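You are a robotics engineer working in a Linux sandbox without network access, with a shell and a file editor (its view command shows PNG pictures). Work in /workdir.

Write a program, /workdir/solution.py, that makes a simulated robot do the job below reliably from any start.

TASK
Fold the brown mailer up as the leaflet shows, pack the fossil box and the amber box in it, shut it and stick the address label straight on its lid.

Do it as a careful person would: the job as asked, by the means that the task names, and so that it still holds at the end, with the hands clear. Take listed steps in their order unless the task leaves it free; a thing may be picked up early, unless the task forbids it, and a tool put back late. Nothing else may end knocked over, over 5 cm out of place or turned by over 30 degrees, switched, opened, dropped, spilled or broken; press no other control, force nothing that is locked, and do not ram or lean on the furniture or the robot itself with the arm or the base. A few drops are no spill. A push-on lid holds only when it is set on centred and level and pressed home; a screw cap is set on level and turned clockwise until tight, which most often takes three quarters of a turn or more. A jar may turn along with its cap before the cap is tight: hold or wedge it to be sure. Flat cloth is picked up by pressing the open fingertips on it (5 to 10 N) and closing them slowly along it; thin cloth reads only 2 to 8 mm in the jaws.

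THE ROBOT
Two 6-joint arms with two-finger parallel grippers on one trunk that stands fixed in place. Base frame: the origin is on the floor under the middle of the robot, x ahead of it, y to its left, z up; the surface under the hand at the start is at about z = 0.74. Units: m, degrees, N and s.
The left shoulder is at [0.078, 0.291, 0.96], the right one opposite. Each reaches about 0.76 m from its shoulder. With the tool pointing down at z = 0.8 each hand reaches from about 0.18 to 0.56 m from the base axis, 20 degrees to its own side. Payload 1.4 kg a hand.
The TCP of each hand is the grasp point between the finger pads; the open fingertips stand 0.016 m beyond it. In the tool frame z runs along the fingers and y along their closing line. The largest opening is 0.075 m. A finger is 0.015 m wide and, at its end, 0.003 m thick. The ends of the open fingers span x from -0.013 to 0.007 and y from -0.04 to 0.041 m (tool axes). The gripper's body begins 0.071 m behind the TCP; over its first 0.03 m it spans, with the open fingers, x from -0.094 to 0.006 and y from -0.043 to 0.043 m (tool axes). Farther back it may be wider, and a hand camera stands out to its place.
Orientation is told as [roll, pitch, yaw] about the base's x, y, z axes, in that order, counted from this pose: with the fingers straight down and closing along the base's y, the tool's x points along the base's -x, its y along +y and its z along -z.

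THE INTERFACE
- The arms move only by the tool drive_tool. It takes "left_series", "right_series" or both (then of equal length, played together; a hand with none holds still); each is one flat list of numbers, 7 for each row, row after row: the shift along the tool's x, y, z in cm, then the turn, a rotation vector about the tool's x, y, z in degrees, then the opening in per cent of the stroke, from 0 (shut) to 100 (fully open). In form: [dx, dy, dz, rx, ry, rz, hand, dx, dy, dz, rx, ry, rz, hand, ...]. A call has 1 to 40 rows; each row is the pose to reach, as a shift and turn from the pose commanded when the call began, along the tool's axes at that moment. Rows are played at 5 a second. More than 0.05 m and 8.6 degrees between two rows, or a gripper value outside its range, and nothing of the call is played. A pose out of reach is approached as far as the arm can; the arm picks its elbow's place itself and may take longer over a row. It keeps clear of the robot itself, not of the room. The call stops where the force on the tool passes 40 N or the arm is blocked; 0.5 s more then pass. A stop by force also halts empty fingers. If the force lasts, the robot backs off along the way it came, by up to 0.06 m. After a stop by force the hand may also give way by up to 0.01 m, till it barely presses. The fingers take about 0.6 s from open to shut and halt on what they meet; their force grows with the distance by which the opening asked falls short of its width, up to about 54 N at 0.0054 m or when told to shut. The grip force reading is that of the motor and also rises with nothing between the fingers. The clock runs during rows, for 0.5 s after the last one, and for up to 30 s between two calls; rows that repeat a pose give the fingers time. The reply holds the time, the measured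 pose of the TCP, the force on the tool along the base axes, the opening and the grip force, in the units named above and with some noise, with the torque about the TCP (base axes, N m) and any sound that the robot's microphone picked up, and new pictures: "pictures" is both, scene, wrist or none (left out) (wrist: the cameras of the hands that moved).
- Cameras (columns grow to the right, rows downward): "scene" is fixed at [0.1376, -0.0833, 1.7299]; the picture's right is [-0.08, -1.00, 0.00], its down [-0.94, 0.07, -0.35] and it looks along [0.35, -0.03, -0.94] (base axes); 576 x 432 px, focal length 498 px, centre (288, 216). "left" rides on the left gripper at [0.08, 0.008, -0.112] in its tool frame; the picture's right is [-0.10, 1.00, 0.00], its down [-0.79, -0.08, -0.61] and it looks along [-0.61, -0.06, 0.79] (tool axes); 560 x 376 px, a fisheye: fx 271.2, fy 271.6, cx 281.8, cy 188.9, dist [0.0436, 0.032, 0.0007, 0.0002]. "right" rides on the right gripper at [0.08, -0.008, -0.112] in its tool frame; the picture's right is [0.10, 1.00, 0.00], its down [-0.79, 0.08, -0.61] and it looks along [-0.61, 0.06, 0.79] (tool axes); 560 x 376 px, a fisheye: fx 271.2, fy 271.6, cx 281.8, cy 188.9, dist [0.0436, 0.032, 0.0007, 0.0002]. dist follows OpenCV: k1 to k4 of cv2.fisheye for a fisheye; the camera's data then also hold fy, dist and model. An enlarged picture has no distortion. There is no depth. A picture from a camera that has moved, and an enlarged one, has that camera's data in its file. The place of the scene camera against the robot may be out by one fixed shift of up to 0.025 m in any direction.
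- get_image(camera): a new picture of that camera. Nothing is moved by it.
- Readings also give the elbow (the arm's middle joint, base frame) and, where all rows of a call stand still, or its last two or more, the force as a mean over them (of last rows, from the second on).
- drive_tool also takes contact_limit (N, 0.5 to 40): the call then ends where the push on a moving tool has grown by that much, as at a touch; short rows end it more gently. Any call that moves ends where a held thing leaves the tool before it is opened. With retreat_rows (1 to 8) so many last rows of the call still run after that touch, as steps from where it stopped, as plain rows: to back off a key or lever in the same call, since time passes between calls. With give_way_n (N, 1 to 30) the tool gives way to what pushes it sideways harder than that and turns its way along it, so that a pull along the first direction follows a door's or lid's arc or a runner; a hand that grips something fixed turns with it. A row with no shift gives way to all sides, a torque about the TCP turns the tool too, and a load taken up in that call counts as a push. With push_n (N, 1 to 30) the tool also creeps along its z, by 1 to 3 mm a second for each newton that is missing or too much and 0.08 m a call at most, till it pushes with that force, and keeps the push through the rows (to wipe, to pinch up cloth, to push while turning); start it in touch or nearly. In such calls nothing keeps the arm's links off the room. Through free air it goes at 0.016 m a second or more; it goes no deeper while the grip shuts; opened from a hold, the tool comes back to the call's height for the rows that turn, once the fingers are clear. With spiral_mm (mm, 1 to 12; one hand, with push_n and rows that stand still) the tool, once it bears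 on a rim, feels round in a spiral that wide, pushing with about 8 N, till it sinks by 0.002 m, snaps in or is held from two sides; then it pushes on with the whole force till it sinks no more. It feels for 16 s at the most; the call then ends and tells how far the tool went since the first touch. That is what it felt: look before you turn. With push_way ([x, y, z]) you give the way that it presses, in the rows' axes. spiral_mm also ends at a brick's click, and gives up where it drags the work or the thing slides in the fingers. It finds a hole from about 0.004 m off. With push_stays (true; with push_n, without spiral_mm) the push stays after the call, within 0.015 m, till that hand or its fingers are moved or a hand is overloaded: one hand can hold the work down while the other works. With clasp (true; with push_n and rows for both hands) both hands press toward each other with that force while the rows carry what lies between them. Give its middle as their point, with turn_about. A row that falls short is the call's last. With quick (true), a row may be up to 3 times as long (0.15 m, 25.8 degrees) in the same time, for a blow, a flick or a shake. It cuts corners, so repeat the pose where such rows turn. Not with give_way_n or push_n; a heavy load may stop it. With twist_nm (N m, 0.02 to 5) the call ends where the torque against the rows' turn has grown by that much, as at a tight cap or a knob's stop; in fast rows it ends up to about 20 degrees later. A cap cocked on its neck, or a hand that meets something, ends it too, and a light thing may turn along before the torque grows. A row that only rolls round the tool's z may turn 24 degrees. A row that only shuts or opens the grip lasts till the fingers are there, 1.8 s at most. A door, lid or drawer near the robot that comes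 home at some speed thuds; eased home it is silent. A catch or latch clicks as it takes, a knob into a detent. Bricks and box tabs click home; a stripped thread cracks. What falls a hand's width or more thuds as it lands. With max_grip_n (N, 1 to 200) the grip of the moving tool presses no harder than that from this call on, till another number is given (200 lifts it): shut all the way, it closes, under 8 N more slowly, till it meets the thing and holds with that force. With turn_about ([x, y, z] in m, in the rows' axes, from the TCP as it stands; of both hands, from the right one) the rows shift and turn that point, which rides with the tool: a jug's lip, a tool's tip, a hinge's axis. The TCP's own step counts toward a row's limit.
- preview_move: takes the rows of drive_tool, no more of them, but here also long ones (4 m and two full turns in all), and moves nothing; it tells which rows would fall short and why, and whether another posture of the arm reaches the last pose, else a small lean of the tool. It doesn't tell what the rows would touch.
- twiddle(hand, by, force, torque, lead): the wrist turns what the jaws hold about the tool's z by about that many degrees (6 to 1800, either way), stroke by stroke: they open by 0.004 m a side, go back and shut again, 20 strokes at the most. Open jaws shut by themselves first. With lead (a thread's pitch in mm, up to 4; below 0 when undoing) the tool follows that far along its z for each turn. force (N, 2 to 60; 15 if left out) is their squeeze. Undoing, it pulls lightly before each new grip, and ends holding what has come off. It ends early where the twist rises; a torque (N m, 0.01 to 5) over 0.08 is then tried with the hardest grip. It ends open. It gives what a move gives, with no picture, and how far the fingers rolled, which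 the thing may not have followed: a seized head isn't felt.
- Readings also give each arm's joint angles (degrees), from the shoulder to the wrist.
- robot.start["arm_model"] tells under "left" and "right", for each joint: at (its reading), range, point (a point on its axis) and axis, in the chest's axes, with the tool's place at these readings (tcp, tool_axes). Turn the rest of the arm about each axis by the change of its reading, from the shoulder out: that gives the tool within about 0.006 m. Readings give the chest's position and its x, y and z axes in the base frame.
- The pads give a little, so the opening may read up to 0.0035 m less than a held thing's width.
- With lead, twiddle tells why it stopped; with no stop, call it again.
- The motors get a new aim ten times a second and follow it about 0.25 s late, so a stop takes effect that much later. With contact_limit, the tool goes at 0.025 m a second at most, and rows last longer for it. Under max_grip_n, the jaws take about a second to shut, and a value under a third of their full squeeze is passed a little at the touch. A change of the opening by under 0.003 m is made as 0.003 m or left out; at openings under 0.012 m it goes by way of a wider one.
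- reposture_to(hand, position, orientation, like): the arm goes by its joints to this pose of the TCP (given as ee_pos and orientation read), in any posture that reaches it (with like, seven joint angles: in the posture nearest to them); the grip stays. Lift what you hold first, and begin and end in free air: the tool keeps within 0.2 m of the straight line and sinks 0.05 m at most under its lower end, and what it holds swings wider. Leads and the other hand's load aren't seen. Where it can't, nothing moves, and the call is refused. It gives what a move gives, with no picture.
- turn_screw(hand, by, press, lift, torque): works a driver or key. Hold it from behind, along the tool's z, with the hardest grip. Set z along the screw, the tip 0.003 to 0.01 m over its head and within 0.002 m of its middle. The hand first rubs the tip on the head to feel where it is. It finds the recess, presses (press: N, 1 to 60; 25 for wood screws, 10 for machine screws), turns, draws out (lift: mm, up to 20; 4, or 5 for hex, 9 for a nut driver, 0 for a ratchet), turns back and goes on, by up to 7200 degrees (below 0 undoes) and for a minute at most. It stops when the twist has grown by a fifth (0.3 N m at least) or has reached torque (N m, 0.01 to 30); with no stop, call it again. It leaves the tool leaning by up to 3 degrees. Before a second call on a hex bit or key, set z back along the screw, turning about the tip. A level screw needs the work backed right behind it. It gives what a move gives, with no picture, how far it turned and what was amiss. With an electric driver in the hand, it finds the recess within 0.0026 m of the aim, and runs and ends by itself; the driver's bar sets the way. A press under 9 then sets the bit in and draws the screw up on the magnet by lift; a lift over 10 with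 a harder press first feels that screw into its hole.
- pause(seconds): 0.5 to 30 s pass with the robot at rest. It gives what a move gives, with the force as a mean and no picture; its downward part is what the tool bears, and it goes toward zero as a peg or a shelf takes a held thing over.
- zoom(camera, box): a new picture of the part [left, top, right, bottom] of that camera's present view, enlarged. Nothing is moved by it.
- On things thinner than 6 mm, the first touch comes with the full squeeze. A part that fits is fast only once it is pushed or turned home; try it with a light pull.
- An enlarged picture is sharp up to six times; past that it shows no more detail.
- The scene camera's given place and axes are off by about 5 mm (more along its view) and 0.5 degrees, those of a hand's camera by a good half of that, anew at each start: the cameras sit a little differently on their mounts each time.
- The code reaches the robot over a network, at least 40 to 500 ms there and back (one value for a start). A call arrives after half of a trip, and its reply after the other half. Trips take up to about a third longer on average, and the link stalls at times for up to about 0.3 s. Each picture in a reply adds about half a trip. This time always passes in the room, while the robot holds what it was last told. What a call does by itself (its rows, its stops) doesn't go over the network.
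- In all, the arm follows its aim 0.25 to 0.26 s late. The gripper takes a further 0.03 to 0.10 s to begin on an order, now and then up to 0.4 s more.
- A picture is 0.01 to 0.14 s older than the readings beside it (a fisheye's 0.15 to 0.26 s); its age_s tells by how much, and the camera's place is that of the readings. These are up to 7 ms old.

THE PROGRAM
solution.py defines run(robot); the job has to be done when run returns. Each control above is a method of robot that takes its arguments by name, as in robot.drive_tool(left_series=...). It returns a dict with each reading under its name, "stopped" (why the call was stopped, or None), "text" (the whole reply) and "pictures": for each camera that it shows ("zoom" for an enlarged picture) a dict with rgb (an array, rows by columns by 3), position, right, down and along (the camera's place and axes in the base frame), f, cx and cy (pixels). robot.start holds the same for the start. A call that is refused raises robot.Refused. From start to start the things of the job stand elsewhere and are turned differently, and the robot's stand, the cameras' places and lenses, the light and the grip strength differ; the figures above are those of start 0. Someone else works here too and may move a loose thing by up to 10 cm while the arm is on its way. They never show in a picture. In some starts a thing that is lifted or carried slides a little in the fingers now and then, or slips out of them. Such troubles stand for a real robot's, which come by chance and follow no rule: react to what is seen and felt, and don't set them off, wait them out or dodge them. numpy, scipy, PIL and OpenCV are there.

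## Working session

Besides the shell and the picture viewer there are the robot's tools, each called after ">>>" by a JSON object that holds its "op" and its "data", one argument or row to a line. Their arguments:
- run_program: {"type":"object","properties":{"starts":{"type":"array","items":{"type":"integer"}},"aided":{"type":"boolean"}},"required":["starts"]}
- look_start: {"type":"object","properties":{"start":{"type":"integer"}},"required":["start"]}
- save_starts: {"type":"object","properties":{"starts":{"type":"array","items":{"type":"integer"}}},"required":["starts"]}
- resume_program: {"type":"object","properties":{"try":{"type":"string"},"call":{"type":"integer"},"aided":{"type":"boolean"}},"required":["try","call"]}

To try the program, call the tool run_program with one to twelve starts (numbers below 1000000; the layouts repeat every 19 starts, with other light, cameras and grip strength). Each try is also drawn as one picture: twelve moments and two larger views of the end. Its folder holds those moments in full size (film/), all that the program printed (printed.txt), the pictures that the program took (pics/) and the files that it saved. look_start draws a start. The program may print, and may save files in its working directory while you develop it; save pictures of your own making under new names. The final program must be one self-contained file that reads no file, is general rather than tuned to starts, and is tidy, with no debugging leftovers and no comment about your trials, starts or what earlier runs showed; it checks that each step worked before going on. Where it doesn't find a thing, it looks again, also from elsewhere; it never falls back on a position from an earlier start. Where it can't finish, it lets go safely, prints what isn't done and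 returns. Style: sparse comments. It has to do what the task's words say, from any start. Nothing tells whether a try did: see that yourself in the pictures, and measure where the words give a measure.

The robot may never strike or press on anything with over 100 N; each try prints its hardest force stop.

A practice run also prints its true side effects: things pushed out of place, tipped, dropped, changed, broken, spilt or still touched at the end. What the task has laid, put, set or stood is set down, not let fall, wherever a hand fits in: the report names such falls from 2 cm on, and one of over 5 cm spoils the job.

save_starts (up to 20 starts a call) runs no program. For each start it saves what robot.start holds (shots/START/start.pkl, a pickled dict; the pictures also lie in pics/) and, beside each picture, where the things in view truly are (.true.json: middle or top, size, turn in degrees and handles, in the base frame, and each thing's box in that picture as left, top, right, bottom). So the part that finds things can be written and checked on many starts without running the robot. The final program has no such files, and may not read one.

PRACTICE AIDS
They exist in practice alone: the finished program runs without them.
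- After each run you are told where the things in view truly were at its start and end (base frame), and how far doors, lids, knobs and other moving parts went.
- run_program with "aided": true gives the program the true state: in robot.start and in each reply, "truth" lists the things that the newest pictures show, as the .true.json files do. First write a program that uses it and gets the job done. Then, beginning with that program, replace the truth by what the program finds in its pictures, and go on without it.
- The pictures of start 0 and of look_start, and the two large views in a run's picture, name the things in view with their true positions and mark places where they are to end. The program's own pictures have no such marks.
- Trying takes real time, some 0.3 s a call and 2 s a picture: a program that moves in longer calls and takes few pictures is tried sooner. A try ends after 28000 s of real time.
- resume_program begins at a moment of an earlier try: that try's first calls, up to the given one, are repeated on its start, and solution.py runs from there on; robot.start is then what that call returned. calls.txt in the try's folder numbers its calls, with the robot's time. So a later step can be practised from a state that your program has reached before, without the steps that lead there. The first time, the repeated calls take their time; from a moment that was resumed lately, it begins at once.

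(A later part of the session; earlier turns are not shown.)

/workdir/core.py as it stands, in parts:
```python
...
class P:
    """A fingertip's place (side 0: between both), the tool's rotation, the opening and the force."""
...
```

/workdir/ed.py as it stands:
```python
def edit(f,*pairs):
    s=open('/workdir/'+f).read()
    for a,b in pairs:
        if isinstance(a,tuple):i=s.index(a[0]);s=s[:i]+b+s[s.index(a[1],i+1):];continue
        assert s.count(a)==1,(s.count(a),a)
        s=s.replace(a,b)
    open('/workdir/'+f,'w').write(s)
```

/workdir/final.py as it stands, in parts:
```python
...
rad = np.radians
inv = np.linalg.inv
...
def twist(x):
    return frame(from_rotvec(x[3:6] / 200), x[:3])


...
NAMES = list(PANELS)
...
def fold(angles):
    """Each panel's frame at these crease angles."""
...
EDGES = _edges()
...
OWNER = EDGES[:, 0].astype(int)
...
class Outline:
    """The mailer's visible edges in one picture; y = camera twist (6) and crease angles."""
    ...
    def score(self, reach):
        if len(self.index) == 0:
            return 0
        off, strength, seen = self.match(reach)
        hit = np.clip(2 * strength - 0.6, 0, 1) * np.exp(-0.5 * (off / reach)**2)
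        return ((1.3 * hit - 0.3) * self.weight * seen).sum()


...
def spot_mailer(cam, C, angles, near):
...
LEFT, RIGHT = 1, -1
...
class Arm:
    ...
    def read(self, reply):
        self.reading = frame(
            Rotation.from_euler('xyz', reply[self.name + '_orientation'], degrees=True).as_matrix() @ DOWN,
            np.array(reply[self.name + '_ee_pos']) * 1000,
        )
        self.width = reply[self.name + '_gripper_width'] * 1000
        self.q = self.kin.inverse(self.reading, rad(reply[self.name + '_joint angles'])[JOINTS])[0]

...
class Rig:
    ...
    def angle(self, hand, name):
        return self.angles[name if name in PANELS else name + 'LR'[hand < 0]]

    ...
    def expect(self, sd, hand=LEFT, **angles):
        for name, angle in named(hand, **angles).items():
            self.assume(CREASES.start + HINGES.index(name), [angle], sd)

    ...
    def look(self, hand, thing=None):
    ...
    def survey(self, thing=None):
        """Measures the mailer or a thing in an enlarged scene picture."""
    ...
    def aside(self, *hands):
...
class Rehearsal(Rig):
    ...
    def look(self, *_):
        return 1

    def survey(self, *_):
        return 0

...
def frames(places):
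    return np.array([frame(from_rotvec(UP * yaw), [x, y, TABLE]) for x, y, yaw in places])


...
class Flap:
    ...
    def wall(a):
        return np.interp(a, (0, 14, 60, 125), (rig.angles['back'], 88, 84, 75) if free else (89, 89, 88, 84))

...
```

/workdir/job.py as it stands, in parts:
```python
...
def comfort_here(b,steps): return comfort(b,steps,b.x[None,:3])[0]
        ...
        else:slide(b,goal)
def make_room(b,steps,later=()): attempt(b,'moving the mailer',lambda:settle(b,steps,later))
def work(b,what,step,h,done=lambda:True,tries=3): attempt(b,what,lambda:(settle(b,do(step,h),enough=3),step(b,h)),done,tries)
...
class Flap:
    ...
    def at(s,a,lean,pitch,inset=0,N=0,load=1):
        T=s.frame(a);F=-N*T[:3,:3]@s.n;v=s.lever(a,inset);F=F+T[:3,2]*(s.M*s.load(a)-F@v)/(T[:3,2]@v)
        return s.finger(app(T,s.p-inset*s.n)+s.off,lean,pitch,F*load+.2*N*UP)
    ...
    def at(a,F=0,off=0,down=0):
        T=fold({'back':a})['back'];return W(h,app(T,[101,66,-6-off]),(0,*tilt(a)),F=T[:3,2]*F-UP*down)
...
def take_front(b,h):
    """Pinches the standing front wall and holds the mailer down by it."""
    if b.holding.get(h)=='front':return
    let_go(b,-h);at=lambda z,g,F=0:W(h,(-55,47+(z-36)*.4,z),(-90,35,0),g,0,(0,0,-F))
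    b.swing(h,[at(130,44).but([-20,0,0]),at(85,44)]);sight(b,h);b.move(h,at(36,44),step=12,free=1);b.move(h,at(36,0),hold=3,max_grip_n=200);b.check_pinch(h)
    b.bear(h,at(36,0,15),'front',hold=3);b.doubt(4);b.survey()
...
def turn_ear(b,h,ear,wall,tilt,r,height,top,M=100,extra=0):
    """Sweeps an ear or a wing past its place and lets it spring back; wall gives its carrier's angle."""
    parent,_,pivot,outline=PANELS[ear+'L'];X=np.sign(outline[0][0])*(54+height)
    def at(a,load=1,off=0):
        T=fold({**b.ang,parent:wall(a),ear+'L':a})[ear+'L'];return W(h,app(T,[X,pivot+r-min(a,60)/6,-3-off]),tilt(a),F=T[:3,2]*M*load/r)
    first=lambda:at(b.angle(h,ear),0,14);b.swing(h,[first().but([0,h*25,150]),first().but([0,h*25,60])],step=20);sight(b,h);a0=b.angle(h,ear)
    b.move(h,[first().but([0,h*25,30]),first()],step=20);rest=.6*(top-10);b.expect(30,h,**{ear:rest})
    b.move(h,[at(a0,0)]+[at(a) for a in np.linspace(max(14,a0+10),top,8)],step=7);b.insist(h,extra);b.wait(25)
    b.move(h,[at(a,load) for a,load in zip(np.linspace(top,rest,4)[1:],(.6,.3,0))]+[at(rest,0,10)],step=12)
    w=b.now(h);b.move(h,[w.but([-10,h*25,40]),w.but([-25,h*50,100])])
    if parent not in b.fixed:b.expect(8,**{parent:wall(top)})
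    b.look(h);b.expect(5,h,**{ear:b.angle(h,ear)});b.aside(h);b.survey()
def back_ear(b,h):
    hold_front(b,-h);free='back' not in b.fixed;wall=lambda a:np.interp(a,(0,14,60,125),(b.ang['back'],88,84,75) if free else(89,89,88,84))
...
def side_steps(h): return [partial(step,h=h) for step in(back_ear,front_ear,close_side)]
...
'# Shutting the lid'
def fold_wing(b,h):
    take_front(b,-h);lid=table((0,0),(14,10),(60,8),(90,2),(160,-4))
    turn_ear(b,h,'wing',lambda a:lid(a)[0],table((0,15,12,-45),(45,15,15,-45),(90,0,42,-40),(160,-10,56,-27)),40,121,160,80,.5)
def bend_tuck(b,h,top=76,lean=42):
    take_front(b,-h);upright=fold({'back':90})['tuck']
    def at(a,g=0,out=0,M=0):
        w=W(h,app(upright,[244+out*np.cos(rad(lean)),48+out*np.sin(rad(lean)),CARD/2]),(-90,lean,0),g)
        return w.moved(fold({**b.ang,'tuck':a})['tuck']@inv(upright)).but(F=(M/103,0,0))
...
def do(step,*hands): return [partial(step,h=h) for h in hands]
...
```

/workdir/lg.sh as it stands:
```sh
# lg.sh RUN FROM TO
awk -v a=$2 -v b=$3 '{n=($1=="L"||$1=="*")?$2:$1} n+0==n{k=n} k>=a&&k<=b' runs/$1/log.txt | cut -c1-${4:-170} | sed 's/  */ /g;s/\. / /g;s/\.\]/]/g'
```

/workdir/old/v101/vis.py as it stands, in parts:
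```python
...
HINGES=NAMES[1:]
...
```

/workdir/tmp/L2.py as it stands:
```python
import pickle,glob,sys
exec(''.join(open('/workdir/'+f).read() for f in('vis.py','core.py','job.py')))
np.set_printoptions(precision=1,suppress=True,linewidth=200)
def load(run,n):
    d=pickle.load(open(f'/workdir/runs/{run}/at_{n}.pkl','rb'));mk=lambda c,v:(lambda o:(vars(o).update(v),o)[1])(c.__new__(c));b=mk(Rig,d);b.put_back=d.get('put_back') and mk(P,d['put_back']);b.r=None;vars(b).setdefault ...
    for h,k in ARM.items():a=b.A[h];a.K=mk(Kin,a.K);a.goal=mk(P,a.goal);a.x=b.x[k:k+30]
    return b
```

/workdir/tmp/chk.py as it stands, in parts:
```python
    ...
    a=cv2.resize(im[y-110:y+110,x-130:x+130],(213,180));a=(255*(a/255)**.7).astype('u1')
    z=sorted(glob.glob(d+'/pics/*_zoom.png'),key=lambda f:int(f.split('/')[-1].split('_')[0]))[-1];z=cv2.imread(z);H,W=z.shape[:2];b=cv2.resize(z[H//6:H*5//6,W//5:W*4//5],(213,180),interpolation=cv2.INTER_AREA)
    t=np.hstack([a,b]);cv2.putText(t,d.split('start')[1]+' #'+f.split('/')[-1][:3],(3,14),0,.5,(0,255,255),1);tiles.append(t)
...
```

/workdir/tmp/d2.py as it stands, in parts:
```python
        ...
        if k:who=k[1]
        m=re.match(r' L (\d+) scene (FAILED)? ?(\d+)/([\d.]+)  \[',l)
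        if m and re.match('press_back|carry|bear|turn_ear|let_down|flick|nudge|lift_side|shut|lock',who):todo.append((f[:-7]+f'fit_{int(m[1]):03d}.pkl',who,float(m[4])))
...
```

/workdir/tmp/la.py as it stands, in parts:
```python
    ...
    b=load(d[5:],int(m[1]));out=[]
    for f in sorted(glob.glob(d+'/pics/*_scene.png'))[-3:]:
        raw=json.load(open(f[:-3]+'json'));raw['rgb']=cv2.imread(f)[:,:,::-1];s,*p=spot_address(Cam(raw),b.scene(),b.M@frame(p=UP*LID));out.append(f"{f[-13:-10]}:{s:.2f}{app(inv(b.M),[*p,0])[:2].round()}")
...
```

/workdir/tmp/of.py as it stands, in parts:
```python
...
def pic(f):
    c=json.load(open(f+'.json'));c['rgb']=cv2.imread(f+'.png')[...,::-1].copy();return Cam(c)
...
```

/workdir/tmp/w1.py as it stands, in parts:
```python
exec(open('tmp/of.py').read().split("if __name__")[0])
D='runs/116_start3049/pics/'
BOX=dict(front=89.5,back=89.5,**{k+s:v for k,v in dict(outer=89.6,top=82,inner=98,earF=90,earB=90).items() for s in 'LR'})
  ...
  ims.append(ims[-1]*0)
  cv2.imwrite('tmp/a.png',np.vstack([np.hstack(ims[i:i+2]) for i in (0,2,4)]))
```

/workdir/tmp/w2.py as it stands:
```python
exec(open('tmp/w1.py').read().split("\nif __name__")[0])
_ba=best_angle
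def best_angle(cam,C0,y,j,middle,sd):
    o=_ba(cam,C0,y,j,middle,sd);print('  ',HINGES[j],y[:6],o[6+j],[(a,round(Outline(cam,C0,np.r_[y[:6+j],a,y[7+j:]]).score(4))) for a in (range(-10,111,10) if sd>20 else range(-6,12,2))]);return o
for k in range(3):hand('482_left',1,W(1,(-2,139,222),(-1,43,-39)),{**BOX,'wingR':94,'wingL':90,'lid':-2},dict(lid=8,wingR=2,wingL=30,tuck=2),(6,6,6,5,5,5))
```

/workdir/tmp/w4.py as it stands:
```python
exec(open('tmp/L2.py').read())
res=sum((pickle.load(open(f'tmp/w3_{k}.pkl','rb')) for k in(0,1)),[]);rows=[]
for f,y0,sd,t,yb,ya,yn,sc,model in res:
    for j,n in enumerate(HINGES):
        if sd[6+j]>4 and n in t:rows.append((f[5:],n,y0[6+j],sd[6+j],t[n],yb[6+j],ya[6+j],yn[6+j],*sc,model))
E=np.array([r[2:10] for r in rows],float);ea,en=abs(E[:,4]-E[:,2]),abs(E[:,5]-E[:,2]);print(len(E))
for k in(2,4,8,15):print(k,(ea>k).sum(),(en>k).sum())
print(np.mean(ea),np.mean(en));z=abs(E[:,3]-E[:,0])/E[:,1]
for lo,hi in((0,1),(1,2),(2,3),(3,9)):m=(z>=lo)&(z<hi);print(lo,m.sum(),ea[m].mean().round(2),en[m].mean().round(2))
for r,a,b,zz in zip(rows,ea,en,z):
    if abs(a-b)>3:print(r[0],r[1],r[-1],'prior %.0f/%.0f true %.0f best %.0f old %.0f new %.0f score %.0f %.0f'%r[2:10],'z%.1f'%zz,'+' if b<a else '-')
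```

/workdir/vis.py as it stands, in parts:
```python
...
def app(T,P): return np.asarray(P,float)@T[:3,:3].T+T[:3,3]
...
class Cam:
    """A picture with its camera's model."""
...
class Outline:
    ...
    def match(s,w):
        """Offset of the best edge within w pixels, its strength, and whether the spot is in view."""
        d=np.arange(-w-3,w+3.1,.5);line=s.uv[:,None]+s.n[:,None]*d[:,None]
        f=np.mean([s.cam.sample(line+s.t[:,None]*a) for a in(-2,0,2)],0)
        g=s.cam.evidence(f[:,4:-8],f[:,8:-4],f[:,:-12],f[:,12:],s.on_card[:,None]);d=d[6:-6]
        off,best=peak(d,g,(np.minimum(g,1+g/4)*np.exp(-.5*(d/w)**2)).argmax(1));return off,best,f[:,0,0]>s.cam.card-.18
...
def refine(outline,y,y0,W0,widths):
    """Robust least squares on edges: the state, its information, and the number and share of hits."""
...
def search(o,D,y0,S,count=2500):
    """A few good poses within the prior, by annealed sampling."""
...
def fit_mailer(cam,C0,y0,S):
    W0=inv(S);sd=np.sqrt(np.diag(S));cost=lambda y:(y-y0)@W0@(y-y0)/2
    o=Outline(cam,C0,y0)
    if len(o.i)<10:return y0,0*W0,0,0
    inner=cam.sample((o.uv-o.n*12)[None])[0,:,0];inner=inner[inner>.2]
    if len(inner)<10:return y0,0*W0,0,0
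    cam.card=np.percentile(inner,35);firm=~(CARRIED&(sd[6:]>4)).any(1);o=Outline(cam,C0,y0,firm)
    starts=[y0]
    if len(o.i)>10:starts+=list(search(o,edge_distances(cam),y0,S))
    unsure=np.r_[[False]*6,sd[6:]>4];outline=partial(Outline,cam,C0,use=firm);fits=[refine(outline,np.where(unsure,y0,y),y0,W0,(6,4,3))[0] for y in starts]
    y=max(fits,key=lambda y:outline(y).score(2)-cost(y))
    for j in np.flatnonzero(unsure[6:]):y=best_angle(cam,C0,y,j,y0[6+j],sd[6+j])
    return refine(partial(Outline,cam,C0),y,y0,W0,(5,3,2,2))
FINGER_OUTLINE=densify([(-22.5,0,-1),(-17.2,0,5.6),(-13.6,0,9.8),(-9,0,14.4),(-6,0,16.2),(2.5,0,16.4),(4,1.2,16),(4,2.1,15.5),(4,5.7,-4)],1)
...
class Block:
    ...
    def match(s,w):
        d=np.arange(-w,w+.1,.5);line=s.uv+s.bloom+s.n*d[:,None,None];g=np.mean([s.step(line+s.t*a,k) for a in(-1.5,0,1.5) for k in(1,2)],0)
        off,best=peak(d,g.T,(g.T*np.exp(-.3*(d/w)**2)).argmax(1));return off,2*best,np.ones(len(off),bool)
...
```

```bash
cd /workdir && cat > tmp/w5.py <<'E'
exec(open('tmp/w4.py').read().split("E=np.array")[0])
print(sum(r[3]>14 for r in rows))
for r in rows:
    if abs(r[5]-r[2])>28 or (r[3]>14 and abs(r[6]-r[4])>10):print(r[0],r[1],r[-1],'prior %.0f/%.0f true %.0f best %.0f old %.0f new %.0f score %.0f %.0f'%r[2:10])
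E
python3 tmp/w5.py; echo; grep -h -A1 "turn_ear<" runs/{093,094,101,104,113,114}_*/log.txt | grep -c " L "; grep -A1 "turn_ear<" runs/{08,09,10,11}*/log.txt | grep FAILED | cut -c1-140; cat runs/116_start3049/pics/524_zoom.json
```

```text
230
094_start211/fit_201.pkl earFL fisheye prior 70/30 true 91 best 75 old 78 new 77 score 76 72
101_start249/fit_443.pkl wingL fisheye prior 90/30 true 62 best 102 old 94 new 100 score 39 39
101_start249/fit_411.pkl wingR fisheye prior 90/30 true 54 best 48 old 50 new 50 score 48 45
094_start200/fit_305.pkl earFL fisheye prior 70/30 true 90 best 99 old 90 new 95 score 103 104
101_start249/fit_216.pkl earFL fisheye prior 70/30 true 91 best 99 old 92 new 94 score 102 106
104_start1009/fit_399.pkl wingR fisheye prior 90/30 true 96 best 60 old 64 new 61 score 31 27
093_start225/fit_434.pkl wingR fisheye prior 90/30 true 53 best 51 old 54 new 54 score 56 56
101_start256/fit_435.pkl wingL fisheye prior 90/30 true 51 best 54 old 52 new 52 score 53 50
101_start256/fit_397.pkl wingR fisheye prior 90/30 true 52 best 48 old 50 new 52 score 32 32
094_start210/fit_227.pkl earFR fisheye prior 70/30 true 94 best 99 old 91 new 94 score 89 90
101_start248/fit_182.pkl earFR fisheye prior 70/30 true 96 best 99 old 95 new 100 score 100 97

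550
runs/080_start12/log.txt- L 411 right FAILED 12/0.92  [482.  73.  -5.] err [ 9.4 -1.1 -0.1] tip [0. 0. 0.] lid=-4(-0) wingL=-4(12) wingR=85
```

```bash
cd /workdir && python3 - <<'E'
from ed import edit
edit('vis.py',("""    return refine(partial(Outline,cam,C0),y,y0,W0,(5,3,2,2))""",
"""    '# A flap that is found far from where it was expected is not drawn back there.'
    return refine(partial(Outline,cam,C0),y,np.where(unsure&(abs(y-y0)>50),y,y0),W0,(5,3,2,2))"""))
E
python3 tmp/w2.py | grep tip
cat > tmp/w6.py <<'E'
import sys,re
exec(open('tmp/L2.py').read())
def test(run,n,names,prior,true):
    try:raw,C0,y0,S,y,t=pickle.load(open(f'{run}/fit_{n:03d}.pkl','rb'))
    except FileNotFoundError:return
    y0=y0.copy();S=S.copy();K=[6+HINGES.index(k) for k in names]
    for k in K:y0[k]=prior;S[k]=0;S[:,k]=0;S[k,k]=900
    y2,H,hits,share=fit_mailer(Cam(raw),C0,y0,S);return '%s/%d'%('/'.join('%.0f'%y2[k] for k in K),true) +('' if share>.27 else '!')
for log in sorted(f for p in('09[34]','10[14]','11[34]') for f in glob.glob(f'runs/{p}_*/log.txt'))[int(sys.argv[1])::2]:
    run=log[:-8];L=open(log).read().split('\n');out={'pre':[],'post':[],'shut':[]};last=None
    for i,l in enumerate(L):
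        m=re.match(r' L (\d+) scene',l)
        if m:last=int(m[1]);line=l
        if 'turn_ear<fold_wing' in l and 'moving the mailer' in L[i-1]:
            k='wingL' if ' l [' in l else 'wingR';out['pre'].append(test(run,last,[k],92,0))
        m=re.search(r'folding the (\w+) wing',l)
        if m and 'TROUBLE' not in l:
            k='wing'+m[1][0].upper();out['post'].append(test(run,last,[k],92,int(re.search(k+r'=(-?\d+)',l)[1])))
        if 'shutting the lid ok' in l:out['shut'].append(test(run,last,['wingL','wingR'],92,92))
    if any(out.values()):print(run[5:].replace('start',''),*[k+' '+' '.join(map(str,v))+' |' for k,v in out.items()],flush=True)
E
export OMP_NUM_THREADS=1 OPENBLAS_NUM_THREADS=1; python3 tmp/w6.py 0 > tmp/o0 & python3 tmp/w6.py 1 > tmp/o1; wait; sort tmp/o0 tmp/o1
```

```text
482_left 54 0.63 46.1 tip [ -2.5 138.7 222.6] wanted [ -2. 139. 222.] {'lid': 2, 'tuck': 0, 'wingL': -5, 'wingR': 94}
482_left 56 0.67 45.5 tip [ -1.3 138.4 222.4] wanted [ -2. 139. 222.] {'lid': 2, 'tuck': 0, 'wingL': -6, 'wingR': 94}
482_left 57 0.66 46.0 tip [ -1.3 138.2 221.8] wanted [ -2. 139. 222.] {'lid': 2, 'tuck': 0, 'wingL': -4, 'wingR': 94}
093_200 pre 1/0 -2/0 | post 91/92 97/92 | shut 92/92/92 |
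093_209 pre -3/0 2/0 | post 101/96 90/95 | shut 91/70/92 |
093_210 pre 2/0 -2/0 | post 95/91 93/89 | shut 90/60/92 |
093_214 pre 1/0 -2/0 | post 142/94 132/96 | shut 89/92/92 |
093_215 pre 1/0 2/0 | post 149/94 132/93 | shut 91/91/92 |
093_218 pre 3/0 -0/0 | post 96/99 91/93 | shut 92/92/92 |
093_22 pre -1/0 23/0 | post 94/93 95/93 | shut 92/92/92 |
093_225 pre 1/0 2/0 | post 70/55 85/86 90/91 90/90 | shut 92/76/92 |
093_226 pre -2/0 1/0 | post 96/97 90/89 | shut 88/67/92 |
094_200 pre 1/0 2/0 | post 91/92 97/92 | shut 92/92/92 |
094_210 pre 1/0 2/0 | post 148/94 133/90 | shut 75/60/92 |
094_211 pre 3/0 4/0 | post 93/97 146/91 | shut 97/58/92 |
094_22 pre -1/0 1/0 | post 94/94 91/93 | shut 92/92/92 |
094_221 pre 3/0 0/0 | post 155/91 150/97 | shut 86/90/92 |
094_226 pre -0/0 1/0 | post 96/97 97/96 | shut 88/68/92 |
094_227 pre -2/0 1/0 | post 120/95 96/95 | shut 92/65/92 |
094_228 pre -0/0 7/0 | post 99/93 108/89 | shut 87/69/92 |
094_229 pre 3/0 4/0 | post 95/96 96/93 | shut  |
094_230 pre -1/0 1/0 | post 146/101 150/95 | shut 78/91/92 |
094_231 pre 1/0 2/0 | post 93/94 95/95 | shut 66/89/92 |
094_232 pre 1/0 2/0 | post 96/93 97/94 | shut 91/89/92 |
101_240 pre -1/0 7/0 | post 94/94 91/91 | shut 96/59/92 |
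101_241 pre -1/0 9/0 | post 90/90 92/91 | shut 101/84/92 |
101_245 pre 1/0 -0/0 | post 92/92 92/92 | shut 97/92/92 |
101_246 pre -1/0 3/0 | post 96/95 95/95 | shut 92/92/92 |
101_247 pre 159/0 0/0 | post 91/94 95/93 | shut 55/74/92 |
101_248 pre -1/0 -2/0 | post 92/91 90/90 | shut 90/92/92 |
101_249 pre 0/0 3/0 | post 60/58 96/95 64/64 92/91 | shut 90/91/92 |
101_251 pre 4/0 1/0 | post 97/90 143/94 | shut 95/61/92 |
101_253 pre -1/0 6/0 | post 141/93 93/90 | shut 92/63/92 |
101_254 pre -1/0 2/0 | post 94/94 94/92 | shut 92/72/92 |
101_256 pre -1/0 3/0 | post 52/52 95/94 54/54 99/97 | shut 92/90/92 |
101_257 pre 2/0 1/0 | post 139/94 130/97 | shut 91/91/92 |
104_1002 pre -0/0 3/0 | post 96/93 143/96 | shut 92/67/92 |
104_1007 pre -2/0 3/0 | post 94/95 134/92 | shut 91/91/92 |
104_1009 pre -1/0 3/0 | post 94/63 96/66 95/95 130/93 | shut 89/68/92 |
104_1010 pre -1/0 3/0 | post 88/91 99/97 | shut 67/77/92 |
104_1011 pre 1/0 1/0 | post 148/92 147/94 | shut 87/91/92 |
104_1015 pre -1/0 1/0 | post 99/94 151/96 | shut 90/71/92 |
104_1018 pre -1/0 4/0 | post 95/95 96/93 | shut 91/71/92 |
104_1032 pre 3/0 1/0 | post 125/96 142/92 | shut 92/92/92 |
104_1034 pre 90/0 0/0 | post 95/94 92/93 | shut 134/28/92 |
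104_1037 pre -1/0 3/0 | post 95/94 147/94 | shut 91/70/92 |
```

```bash
cd /workdir && cmp solution.py old/v115/final.py; diff vis.py old/v115/vis.py | head; diff job.py old/v115/job.py | head -3; cat > tmp/w7.py <<'E'
import sys,re
exec(open('tmp/w1.py').read().split("\nif __name__")[0])
SHUT={**BOX,'lid':91,'tuck':88,'wingL':92,'wingR':92}
num=lambda f:int(f.split('/')[-1].split('_')[0])
for d in sorted(glob.glob('runs/11[56]_*'))[int(sys.argv[1])::2]:
    Z=sorted(glob.glob(d+'/pics/*_zoom.png'),key=num);Sc=sorted(glob.glob(d+'/pics/*_scene.png'),key=num)
    late=[f for f in Sc if num(f)>num(Sc[-1])-60];sc=pic(late[0][:-4]);z=[f for f in Z if num(f)<num(late[0])][-1]
    _,x,y,yaw=spot_mailer(sc,sc.T,SHUT,np.array([380,0]));cam=pic(z[:-4]);C0=inv(cam.T)@frames([(x,y,rad(yaw))])[0]
    y0=np.r_[np.zeros(6),[SHUT.get(k,0) for k in HINGES]];S=np.diag(np.r_[10,10,10,4,4,12,[1.5]*16]**2.)
    y1,_,_,share=fit_mailer(cam,C0,y0,S);C0=twist(y1)@C0;out=[]
    for k in('wingL','wingR'):
        S=np.diag(np.r_[5,5,5,5,5,5,[30 if n==k else 1.5 for n in HINGES]]**2.);y2,_,_,s2=fit_mailer(cam,C0,y0,S);out.append('%.0f (%.2f)'%(y2[6+HINGES.index(k)],s2))
    print(d[5:],num(z),round(share,2),*out,flush=True)
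E
export OMP_NUM_THREADS=1 OPENBLAS_NUM_THREADS=1; python3 tmp/w7.py 0 > tmp/o0 & python3 tmp/w7.py 1 > tmp/o1; wait; sort tmp/o0 tmp/o1; bash lg.sh 104_start1034 0 999 | grep -B3 "shutting the lid"
```

```text
222,223c222
<     '# A flap that is found far from where it was expected is not drawn back there.'
<     return refine(partial(Outline,cam,C0),y,np.where(unsure&(abs(y-y0)>50),y,y0),W0,(5,3,2,2))
---
>     return refine(partial(Outline,cam,C0),y,y0,W0,(5,3,2,2))
115_start3009 514 0.54 89 (0.54) 90 (0.48)
115_start3010 505 0.46 73 (0.47) 91 (0.46)
115_start3011 508 0.51 89 (0.57) 91 (0.52)
115_start3012 488 0.47 92 (0.44) 68 (0.45)
115_start3013 492 0.49 91 (0.49) 87 (0.48)
115_start3014 533 0.5 84 (0.50) 70 (0.50)
115_start3015 484 0.53 73 (0.54) 59 (0.54)
115_start3016 486 0.46 89 (0.47) 91 (0.49)
115_start3017 481 0.54 89 (0.56) 91 (0.55)
115_start3018 619 0.41 95 (0.43) 91 (0.42)
115_start3019 521 0.46 88 (0.48) 91 (0.47)
115_start3020 499 0.53 91 (0.53) 86 (0.51)
116_start3021 513 0.5 89 (0.50) 72 (0.51)
116_start3022 493 0.53 89 (0.57) 60 (0.55)
116_start3023 526 0.52 69 (0.53) 87 (0.52)
116_start3024 468 0.48 91 (0.48) 92 (0.50)
116_start3025 531 0.47 87 (0.49) 91 (0.48)
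116_start3026 510 0.52 71 (0.52) 89 (0.54)
116_start3027 535 0.47 75 (0.45) 70 (0.46)
116_start3044 541 0.49 75 (0.51) 61 (0.52)
116_start3046 495 0.48 88 (0.49) 69 (0.52)
116_start3049 524 0.44 39 (0.50) 63 (0.41)
 L 431 left 174/0.54 [396 16 29] err [-5.6 -3.7 -0.8] tip [-2.5 0.3 1 ] tuck=42(41) wingL=93(95) wingR=95(95)
 L 433 scene 246/0.54 [396 16 29] err [-5.5 -3.8 -0.8] tuck=42 wingL=93 wingR=95(95)
* 433 bending the tuck flap ok [396 16 29] tuck=42 wingL=93 wingR=95(95)
* STAGE 8 call 433 t 1423.5 shutting the lid
--
 452 shut<shut l [-14 25 205] err [ 4.1 -0.5 2.2] F [-0.5 -0.2 -0.5] w 67.3 wingR=95 lid=92 tuck=88 wingL=95
 454 lift_off<shut r [-20 -83 92] err [-0.2 0.1 -0.4] F [-0 -0.1 0.1] w 0.0
 L 456 scene 212/0.55 [398 15 29] err [-4.3 -6.1 -1.2] lid=91 tuck=88 wingL=94 wingR=95
* 456 shutting the lid ok [398 15 29] lid=91 tuck=88 wingL=94 wingR=95
```

```bash
cd /workdir && python3 - <<'E'
s=open('tmp/w7.py').read()
s=s.replace("""[30 if n==k else 1.5 for n in HINGES]]**2.);y2,_,_,s2=fit_mailer(cam,C0,y0,S);out.append('%.0f (%.2f)'%(y2[6+HINGES.index(k)],s2))""",
"""[6 if n==k else 1.5 for n in HINGES]]**2.);y=y0.copy();y[6+HINGES.index(k)]=0;y2,_,_,s2=fit_mailer(cam,C0,y,S);out.append('%.0f (%+.2f)'%(y2[6+HINGES.index(k)],s2-share))""")
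s=s.replace("'runs/11[56]_*'","'runs/11[256]_*'").replace("    Z=sorted","    if 'packed, shut' not in open(d+'/printed.txt').read():continue\n    Z=sorted")
open('tmp/w8.py','w').write(s)
E
cat > tmp/w9.py <<'E'
import sys,re
exec(open('tmp/L2.py').read())
for log in sorted(f for p in('09[34]','10[14]','11[34]') for f in glob.glob(f'runs/{p}_*/log.txt'))[int(sys.argv[1])::2]:
    for l in open(log):
        m=re.match(r' L (\d+) scene',l)
        if m:last=int(m[1])
        if 'shutting the lid ok' in l:
            raw,C0,y0,S,y,t=pickle.load(open(f'{log[:-8]}/fit_{last:03d}.pkl','rb'));cam=Cam(raw);y0=np.r_[np.zeros(6),y[6:]];C0=twist(y)@C0;out=[]
            share=fit_mailer(cam,C0,y0,np.diag(np.r_[5,5,5,5,5,5,[1.5]*16]**2.))[3]
            for k in('wingL','wingR'):
                S=np.diag(np.r_[5,5,5,5,5,5,[6 if n==k else 1.5 for n in HINGES]]**2.);y=y0.copy();y[6+HINGES.index(k)]=0;out.append('%+.2f'%(fit_mailer(cam,C0,y,S)[3]-share))
            print(log[5:-8].replace('start',''),*out,end='; ')
E
export OMP_NUM_THREADS=1 OPENBLAS_NUM_THREADS=1; (python3 tmp/w8.py 0; python3 tmp/w9.py 0; echo) > tmp/o0 & (python3 tmp/w8.py 1; python3 tmp/w9.py 1; echo) > tmp/o1; wait; sort tmp/o0 tmp/o1
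```

```text
093_200 -0.04 -0.05; 093_210 -0.04 -0.11; 093_214 +0.07 +0.01; 093_218 -0.01 -0.02; 093_226 -0.01 +0.04; 094_200 -0.04 -0.05; 094_211 -0.04 -0.08; 094_221 -0.00 -0.03; 094_227 +0.00 +0.01; 094_231 +0.03 -0.02; 101_240 +0.02 -0.08; 101_245 -0.01 +0.03; 101_247 -0.08 -0.04; 101_249 -0.03 +0.00; 101_253 +0.02 -0.02; 101_256 -0.06 -0.01; 104_1002 -0.02 +0.01; 104_1009 +0.05 -0.05; 104_1011 -0.07 -0.01; 104_1018 -0.03 -0.01; 104_1034 -0.04 +0.00; 
093_209 -0.04 -0.02; 093_215 -0.07 -0.02; 093_22 +0.00 -0.03; 093_225 -0.08 -0.03; 094_210 -0.05 -0.11; 094_22 +0.02 -0.03; 094_226 -0.02 -0.05; 094_228 -0.02 -0.02; 094_230 -0.03 -0.07; 094_232 -0.04 +0.03; 101_241 -0.02 -0.03; 101_246 -0.01 -0.07; 101_248 -0.10 -0.09; 101_251 +0.01 -0.04; 101_254 +0.06 +0.03; 101_257 +0.03 +0.02; 104_1007 -0.02 -0.05; 104_1010 -0.05 +0.01; 104_1015 -0.05 +0.02; 104_1032 +0.00 -0.02; 104_1037 -0.04 -0.03; 
112_start2026 516 0.49 -0 (+0.02) -0 (-0.03)
112_start2027 539 0.5 -0 (-0.00) 0 (+0.00)
112_start2029 477 0.64 -0 (-0.11) -0 (-0.08)
112_start2031 500 0.5 0 (-0.02) -0 (+0.01)
112_start2032 482 0.58 3 (-0.13) -0 (-0.04)
112_start2034 507 0.5 0 (+0.05) -0 (+0.04)
112_start2039 491 0.44 -0 (+0.03) -0 (-0.05)
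112_start2041 515 0.47 -0 (-0.03) -0 (-0.01)
112_start2042 538 0.5 -0 (+0.04) -0 (-0.07)
112_start2061 516 0.5 -0 (+0.02) 0 (-0.06)
115_start3009 514 0.48 0 (-0.01) 0 (+0.02)
115_start3010 505 0.48 -0 (-0.02) -0 (-0.02)
115_start3011 508 0.5 -0 (+0.04) -0 (+0.06)
115_start3012 488 0.46 -0 (+0.06) -0 (+0.01)
115_start3013 492 0.5 0 (-0.04) -0 (-0.04)
115_start3014 533 0.49 -0 (-0.02) -0 (+0.00)
115_start3015 484 0.54 0 (+0.03) 0 (-0.11)
115_start3016 486 0.45 0 (-0.02) 0 (+0.04)
115_start3017 481 0.58 -0 (-0.08) -0 (-0.03)
115_start3018 619 0.43 0 (+0.02) 0 (-0.06)
115_start3019 521 0.47 -0 (-0.01) -0 (-0.04)
115_start3020 499 0.56 0 (-0.04) -0 (-0.03)
116_start3021 513 0.49 -0 (-0.02) -0 (+0.01)
116_start3022 493 0.55 0 (-0.03) -0 (-0.08)
116_start3023 526 0.53 -0 (-0.06) -0 (+0.01)
116_start3024 468 0.47 -0 (+0.03) 0 (-0.01)
116_start3025 531 0.49 0 (-0.05) 0 (-0.05)
116_start3026 510 0.5 -0 (-0.01) -0 (-0.00)
116_start3027 535 0.46 -0 (+0.01) -0 (+0.04)
116_start3044 541 0.48 -0 (+0.03) -0 (-0.10)
116_start3046 495 0.44 -0 (+0.02) -0 (+0.01)
116_start3049 524 0.39 -0 (+0.03) -0 (+0.02)
```

```bash
cd /workdir && cat > tmp/w10.py <<'E'
import sys,re
exec(open('tmp/w1.py').read().split("\nif __name__")[0])
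SHUT={**BOX,'lid':91,'tuck':88,'wingL':92,'wingR':92}
num=lambda f:int(f.split('/')[-1].split('_')[0])
def wingscore(cam,C0,y,k):
    best=[]
    for a in range(-30,46,5):
        y=y.copy();y[6+HINGES.index(k)]=a;o=Outline(cam,C0,y,(OWNER==NAMES.index(k))&(abs(EDGES[:,2])>92));best.append((o.score(3)/max(o.weight.sum(),1),a,len(o.i)))
    return max(best)
cases=[]
for d in sorted(glob.glob('runs/11[256]_*'))[int(sys.argv[1])::2]:
    if 'packed, shut' not in open(d+'/printed.txt').read():continue
    Z=sorted(glob.glob(d+'/pics/*_zoom.png'),key=num);Sc=sorted(glob.glob(d+'/pics/*_scene.png'),key=num)
    late=[f for f in Sc if num(f)>num(Sc[-1])-60];sc=pic(late[0][:-4]);z=[f for f in Z if num(f)<num(late[0])][-1]
    _,x,y,yaw=spot_mailer(sc,sc.T,SHUT,np.array([380,0]));cam=pic(z[:-4]);C0=inv(cam.T)@frames([(x,y,rad(yaw))])[0]
    y0=np.r_[np.zeros(6),[SHUT.get(k,0) for k in HINGES]];S=np.diag(np.r_[10,10,10,4,4,12,[1.5]*16]**2.)
    cases.append((d[5:],cam,C0,fit_mailer(cam,C0,y0,S)[0]))
for log in sorted(f for p in('09[34]','10[14]','11[34]') for f in glob.glob(f'runs/{p}_*/log.txt'))[int(sys.argv[1])::2]:
    for l in open(log):
        m=re.match(r' L (\d+) scene',l)
        if m:last=int(m[1])
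        if 'shutting the lid ok' in l:
            raw,C0,y0,S,y,t=pickle.load(open(f'{log[:-8]}/fit_{last:03d}.pkl','rb'));cam=Cam(raw);cases.append((log[5:-8],cam,C0,fit_mailer(cam,C0,y0,S)[0]))
for n,cam,C0,y in cases:
    r=[wingscore(cam,C0,y,k) for k in('wingL','wingR')];print(n.replace('start',''),*['%.2f@%d'%q[:2] for q in r],end='; ')
    if '3049' in n:
        ims=[]
        for a in(92,r[0][1],0):
            y[6+HINGES.index('wingL')]=a;im=cv2.resize(cam.rgb[...,::-1].copy(),None,fx=2,fy=2,interpolation=cv2.INTER_CUBIC)
            for u in Outline(cam,C0,y).uv:cv2.circle(im,tuple(int(v) for v in u*2+1),1,(0,255,0),-1)
            ims.append(im[220:740,460:860])
        cv2.imwrite('tmp/a.png',np.hstack(ims))
print()
E
export OMP_NUM_THREADS=1 OPENBLAS_NUM_THREADS=1; python3 tmp/w10.py 0 > tmp/o0 & python3 tmp/w10.py 1 > tmp/o1; wait; cat tmp/o0 tmp/o1
```

```text
112_2026 -0.22@45 -0.15@45; 112_2032 0.32@0 0.82@35; 112_2039 -0.30@35 -0.18@45; 112_2042 -0.24@-30 -0.07@45; 115_3009 -0.30@-30 -0.24@45; 115_3011 -0.30@35 -0.17@45; 115_3013 -0.22@45 -0.18@-30; 115_3015 -0.27@45 -0.05@45; 115_3017 -0.22@-25 -0.23@45; 115_3019 -0.30@-25 -0.23@45; 116_3021 -0.26@15 -0.18@45; 116_3023 -0.30@-5 -0.29@40; 116_3025 -0.30@15 -0.22@45; 116_3027 -0.30@45 -0.23@45; 116_3046 -0.30@35 -0.30@45; 093_200 0.76@35 0.51@-15; 093_210 -0.17@-30 -0.20@40; 093_214 -0.22@40 -0.18@45; 093_218 0.19@-5 0.77@35; 093_226 -0.30@45 -0.23@45; 094_200 0.86@35 0.37@-15; 094_211 -0.25@40 -0.09@45; 094_221 -0.14@45 -0.16@40; 094_227 -0.30@15 -0.21@35; 094_231 -0.08@20 -0.21@45; 101_240 -0.30@-30 -0.15@45; 101_245 -0.28@45 -0.24@-30; 101_247 -0.08@45 -0.00@-30; 101_249 -0.30@30 -0.24@5; 101_253 -0.30@40 -0.15@45; 101_256 -0.30@45 -0.11@10; 104_1002 -0.28@-30 -0.15@45; 104_1009 -0.30@30 -0.23@45;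 104_1011 -0.30@45 -0.23@45; 104_1018 -0.24@45 -0.19@45; 104_1034 0.27@45 0.81@30; 
112_2027 -0.30@45 -0.25@20; 112_2029 -0.08@45 -0.08@-30; 112_2031 -0.30@25 -0.24@45; 112_2034 -0.20@-30 -0.18@35; 112_2041 -0.30@30 -0.20@0; 112_2061 -0.27@-25 -0.15@40; 115_3010 -0.30@45 -0.26@45; 115_3012 -0.27@30 -0.17@45; 115_3014 -0.30@30 -0.22@-20; 115_3016 -0.14@-30 -0.21@45; 115_3018 -0.19@20 -0.24@45; 115_3020 0.04@-20 -0.30@30; 116_3022 -0.11@-15 -0.20@45; 116_3024 -0.04@30 -0.19@45; 116_3026 -0.19@20 -0.28@35; 116_3044 -0.27@-30 -0.15@45; 116_3049 0.93@40 -0.16@45; 093_209 -0.27@45 -0.24@45; 093_215 -0.28@40 -0.28@35; 093_22 0.59@20 0.04@-25; 093_225 -0.26@45 -0.21@-25; 094_210 -0.20@-30 -0.15@45; 094_22 0.98@35 0.01@45; 094_226 -0.30@35 -0.18@45; 094_228 -0.30@25 -0.26@40; 094_230 -0.30@40 -0.23@-10; 094_232 -0.30@-25 -0.25@45; 101_241 -0.27@0 -0.20@35; 101_246 -0.26@-15 -0.10@45; 101_248 0.36@-20 0.98@45; 101_251 -0.29@45 -0.15@45; 101_254 -0.28@45 -0.24@45; 101_257 -0.19@45 -0.20@40; 104_1007 -0.29@-15 -0.30@35; 104_1010 -0.22@-10 -0.22@-25; 104_1015 -0.29@10 -0.22@45; 104_1032 0.10@45 -0.03@-20; 104_1037 -0.23@-15 -0.24@40; 
```

View /workdir/tmp/a.png

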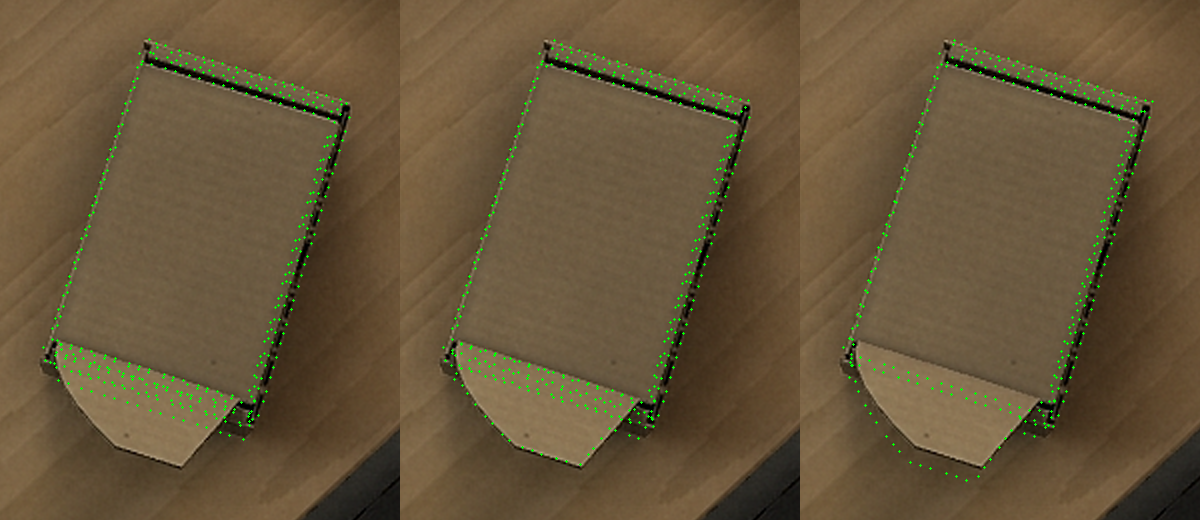

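```bash
cd /workdir && python3 - <<'E'
from ed import edit
edit('job.py',
("""    def at(a,load=1,off=0):
        T=fold({**b.ang,parent:wall(a),ear+'L':a})[ear+'L'];return W(h,app(T,[X,pivot+r-min(a,60)/6,-3-off]),tilt(a),F=T[:3,2]*M*load/r)
    first=lambda:at(b.angle(h,ear),0,14);""",
"""    def at(a,load=1,off=0,wall=wall):
        T=fold({**b.ang,parent:wall(a),ear+'L':a})[ear+'L'];return W(h,app(T,[X,pivot+r-min(a,60)/6,-3-off]),tilt(a),F=T[:3,2]*M*load/r)
    first=lambda:at(b.angle(h,ear),0,14,lambda _:b.ang[parent]);"""),
("""    b.look(h);b.expect(5,h,**{ear:b.angle(h,ear)});b.aside(h);b.survey()
def back_ear""","""    if b.look(h):b.expect(5,h,**{ear:b.angle(h,ear)})
    b.aside(h);b.survey()
def back_ear"""),
("""(160,-10,56,-27)),40,121,160,80,.5)
""","""(160,-10,56,-27)),40,121,160,80,.5)
    '# The scene camera measures the wing afresh, and counts if it finds it clearly less folded.'
    kept=b.x.copy(),b.P.copy();b.expect(30,h,wing=92);b.survey();afresh=b.angle(h,'wing');b.x[:],b.P=kept
    if afresh<min(75,b.angle(h,'wing')-12):b.expect(8,h,wing=afresh)
"""))
E
python3 fmt.py && diff final.py old/v115/final.py; grep -n "def turn_ear" -A42 final.py
```

```text
lines 3090 long [] 
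unknown set()
foreign keywords arms axis borderMode borderType box carrying cov default degrees earB earBL earBR earF holding indexing keepdims like max_grip_n mode order orientation position prepend rcond returnPoints return_index wing wingL wingR | short F R X Y p r
foreign attributes Refused add all any append argmax as_euler as_matrix as_rotvec astype copy count discard drive_tool findall from_euler from_matrix get get_image hand hinge items join max mean min moment panel pause pop random ravel reposture_to reshape rig round shape standard_normal start sum tolist transpose update values zoom
never read set()
506,509c506
<     # A flap that is found far from where it was expected is not drawn back there.
<     return refine(
<         partial(Outline, cam, C0), y, np.where(unsure & (abs(y - y0) > 50), y, y0), W0, (5, 3, 2, 2)
<     )
---
>     return refine(partial(Outline, cam, C0), y, y0, W0, (5, 3, 2, 2))
2225c2222
<     def at(a, load=1, off=0, wall=wall):
---
>     def at(a, load=1, off=0):
2235c2232
<         return at(rig.angle(hand, ear), 0, 14, lambda _: rig.angles[parent])
---
>         return at(rig.angle(hand, ear), 0, 14)
2255,2256c2252,2253
<     if rig.look(hand):
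<         rig.expect(5, hand, **{ear: rig.angle(hand, ear)})
---
>     rig.look(hand)
>     rig.expect(5, hand, **{ear: rig.angle(hand, ear)})
2641,2648d2637
<     # The scene camera measures the wing afresh, and counts if it finds it clearly less folded.
<     kept = rig.state.copy(), rig.cov.copy()
<     rig.expect(30, hand, wing=92)
<     rig.survey()
<     afresh = rig.angle(hand, 'wing')
<     rig.state[:], rig.cov = kept
<     if afresh < min(75, rig.angle(hand, 'wing') - 12):
<         rig.expect(8, hand, wing=afresh)
2220:def turn_ear(rig, hand, ear, wall, tilt, radius, height, top, moment=100, extra=0):
2221-    """Sweeps an ear or a wing past its place and lets it spring back; wall gives its carrier's angle."""
2222-    parent, _, pivot, outline = PANELS[ear + 'L']
2223-    X = np.sign(outline[0][0]) * (54 + height)
2224-
2225-    def at(a, load=1, off=0, wall=wall):
2226-        T = fold({**rig.angles, parent: wall(a), ear + 'L': a})[ear + 'L']
2227-        return hand_pose(
2228-            hand,
2229-            transform(T, [X, pivot + radius - min(a, 60) / 6, -3 - off]),
2230-            tilt(a),
2231-            F=T[:3, 2] * moment * load / radius,
2232-        )
2233-
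2234-    def first():
2235-        return at(rig.angle(hand, ear), 0, 14, lambda _: rig.angles[parent])
2236-
2237-    rig.swing(hand, [first().but([0, hand * 25, 150]), first().but([0, hand * 25, 60])], step=20)
2238-    sight(rig, hand)
2239-    a0 = rig.angle(hand, ear)
2240-    rig.move(hand, [first().but([0, hand * 25, 30]), first()], step=20)
2241-    rest = 0.6 * (top - 10)
2242-    rig.expect(30, hand, **{ear: rest})
2243-    rig.move(hand, [at(a0, 0)] + [at(a) for a in np.linspace(max(14, a0 + 10), top, 8)], step=7)
2244-    rig.insist(hand, extra)
2245-    rig.wait(25)
2246-    rig.move(
2247-        hand,
2248-        [at(a, load) for a, load in zip(np.linspace(top, rest, 4)[1:], (0.6, 0.3, 0))] + [at(rest, 0, 10)],
2249-        step=12,
2250-    )
2251-    pose = rig.now(hand)
2252-    rig.move(hand, [pose.but([-10, hand * 25, 40]), pose.but([-25, hand * 50, 100])])
2253-    if parent not in rig.fixed:
2254-        rig.expect(8, **{parent: wall(top)})
2255-    if rig.look(hand):
2256-        rig.expect(5, hand, **{ear: rig.angle(hand, ear)})
2257-    rig.aside(hand)
2258-    rig.survey()
2259-
2260-
2261-def back_ear(rig, hand):
2262-    hold_front(rig, -hand)
```

```bash
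cd /workdir && python3 - <<'E'
from ed import edit
edit('job.py',
("""def fold_wing(b,h):
    take_front(b,-h);lid=""","""def check_wing(b,h):
    \"\"\"Measures a wing afresh with the scene camera, which counts if it finds it clearly less folded.\"\"\"
    kept=b.x.copy(),b.P.copy();b.expect(30,h,wing=92);b.survey();afresh=b.angle(h,'wing');b.x[:],b.P=kept
    if afresh<min(75,b.angle(h,'wing')-12):b.expect(8,h,wing=afresh)
def fold_wing(b,h):
    take_front(b,-h);was_flat=b.angle(h,'wing')<30;lid="""),
("""    '# The scene camera measures the wing afresh, and counts if it finds it clearly less folded.'
    kept=b.x.copy(),b.P.copy();b.expect(30,h,wing=92);b.survey();afresh=b.angle(h,'wing');b.x[:],b.P=kept
    if afresh<min(75,b.angle(h,'wing')-12):b.expect(8,h,wing=afresh)
def bend""","""    if was_flat:check_wing(b,h)
def bend"""))
edit('vis.py',("""    return refine(partial(Outline,cam,C0),y,np.where(unsure&(abs(y-y0)>50),y,y0),W0,(5,3,2,2))""",
"""    expected=np.where(unsure&(abs(y-y0)>50),y,y0);return refine(partial(Outline,cam,C0),y,expected,W0,(5,3,2,2))"""))
E
python3 fmt.py | head -2 && cp final.py solution.py && diff final.py old/v115/final.py; mkdir -p old/v117 && cp vis.py core.py job.py final.py fmt.py old/v117/
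cat > tmp/w11.py <<'E'
exec(open('tmp/L2.py').read())
import glob
run='101_start247';ns=sorted(int(f.split('_')[-1][:-4]) for f in glob.glob(f'runs/{run}/at_*.pkl'))
for n,steps in((382,do(fold_wing,RIGHT)),(402,do(fold_wing,LEFT))):
    b=load(run,n);x=b.x.copy();print(n,comfort_here(b,steps),(x==b.x).all())
b=load(run,[n for n in ns if n>130][0]);print(comfort_here(b,do(raise_front,LEFT)+side_steps(RIGHT)))
E
python3 tmp/w11.py; python3 -c "import solution"
```

```text
lines 3095 long [] 
unknown set()
506,508c506
<     # A flap that is found far from where it was expected is not drawn back there.
<     expected = np.where(unsure & (abs(y - y0) > 50), y, y0)
<     return refine(partial(Outline, cam, C0), y, expected, W0, (5, 3, 2, 2))
---
>     return refine(partial(Outline, cam, C0), y, y0, W0, (5, 3, 2, 2))
2224c2222
<     def at(a, load=1, off=0, wall=wall):
---
>     def at(a, load=1, off=0):
2234c2232
<         return at(rig.angle(hand, ear), 0, 14, lambda _: rig.angles[parent])
---
>         return at(rig.angle(hand, ear), 0, 14)
2254,2255c2252,2253
<     if rig.look(hand):
<         rig.expect(5, hand, **{ear: rig.angle(hand, ear)})
---
>     rig.look(hand)
>     rig.expect(5, hand, **{ear: rig.angle(hand, ear)})
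2632,2642d2629
< def check_wing(rig, hand):
<     """Measures a wing afresh with the scene camera, which counts if it finds it clearly less folded."""
<     kept = rig.state.copy(), rig.cov.copy()
<     rig.expect(30, hand, wing=92)
<     rig.survey()
<     afresh = rig.angle(hand, 'wing')
<     rig.state[:], rig.cov = kept
<     if afresh < min(75, rig.angle(hand, 'wing') - 12):
<         rig.expect(8, hand, wing=afresh)
< 
< 
2645d2631
<     was_flat = rig.angle(hand, 'wing') < 30
2652,2653d2637
<     if was_flat:
<         check_wing(rig, hand)
382 25.1644287109375 True
402 24.628409503260386 True
-20.614151000976562
```

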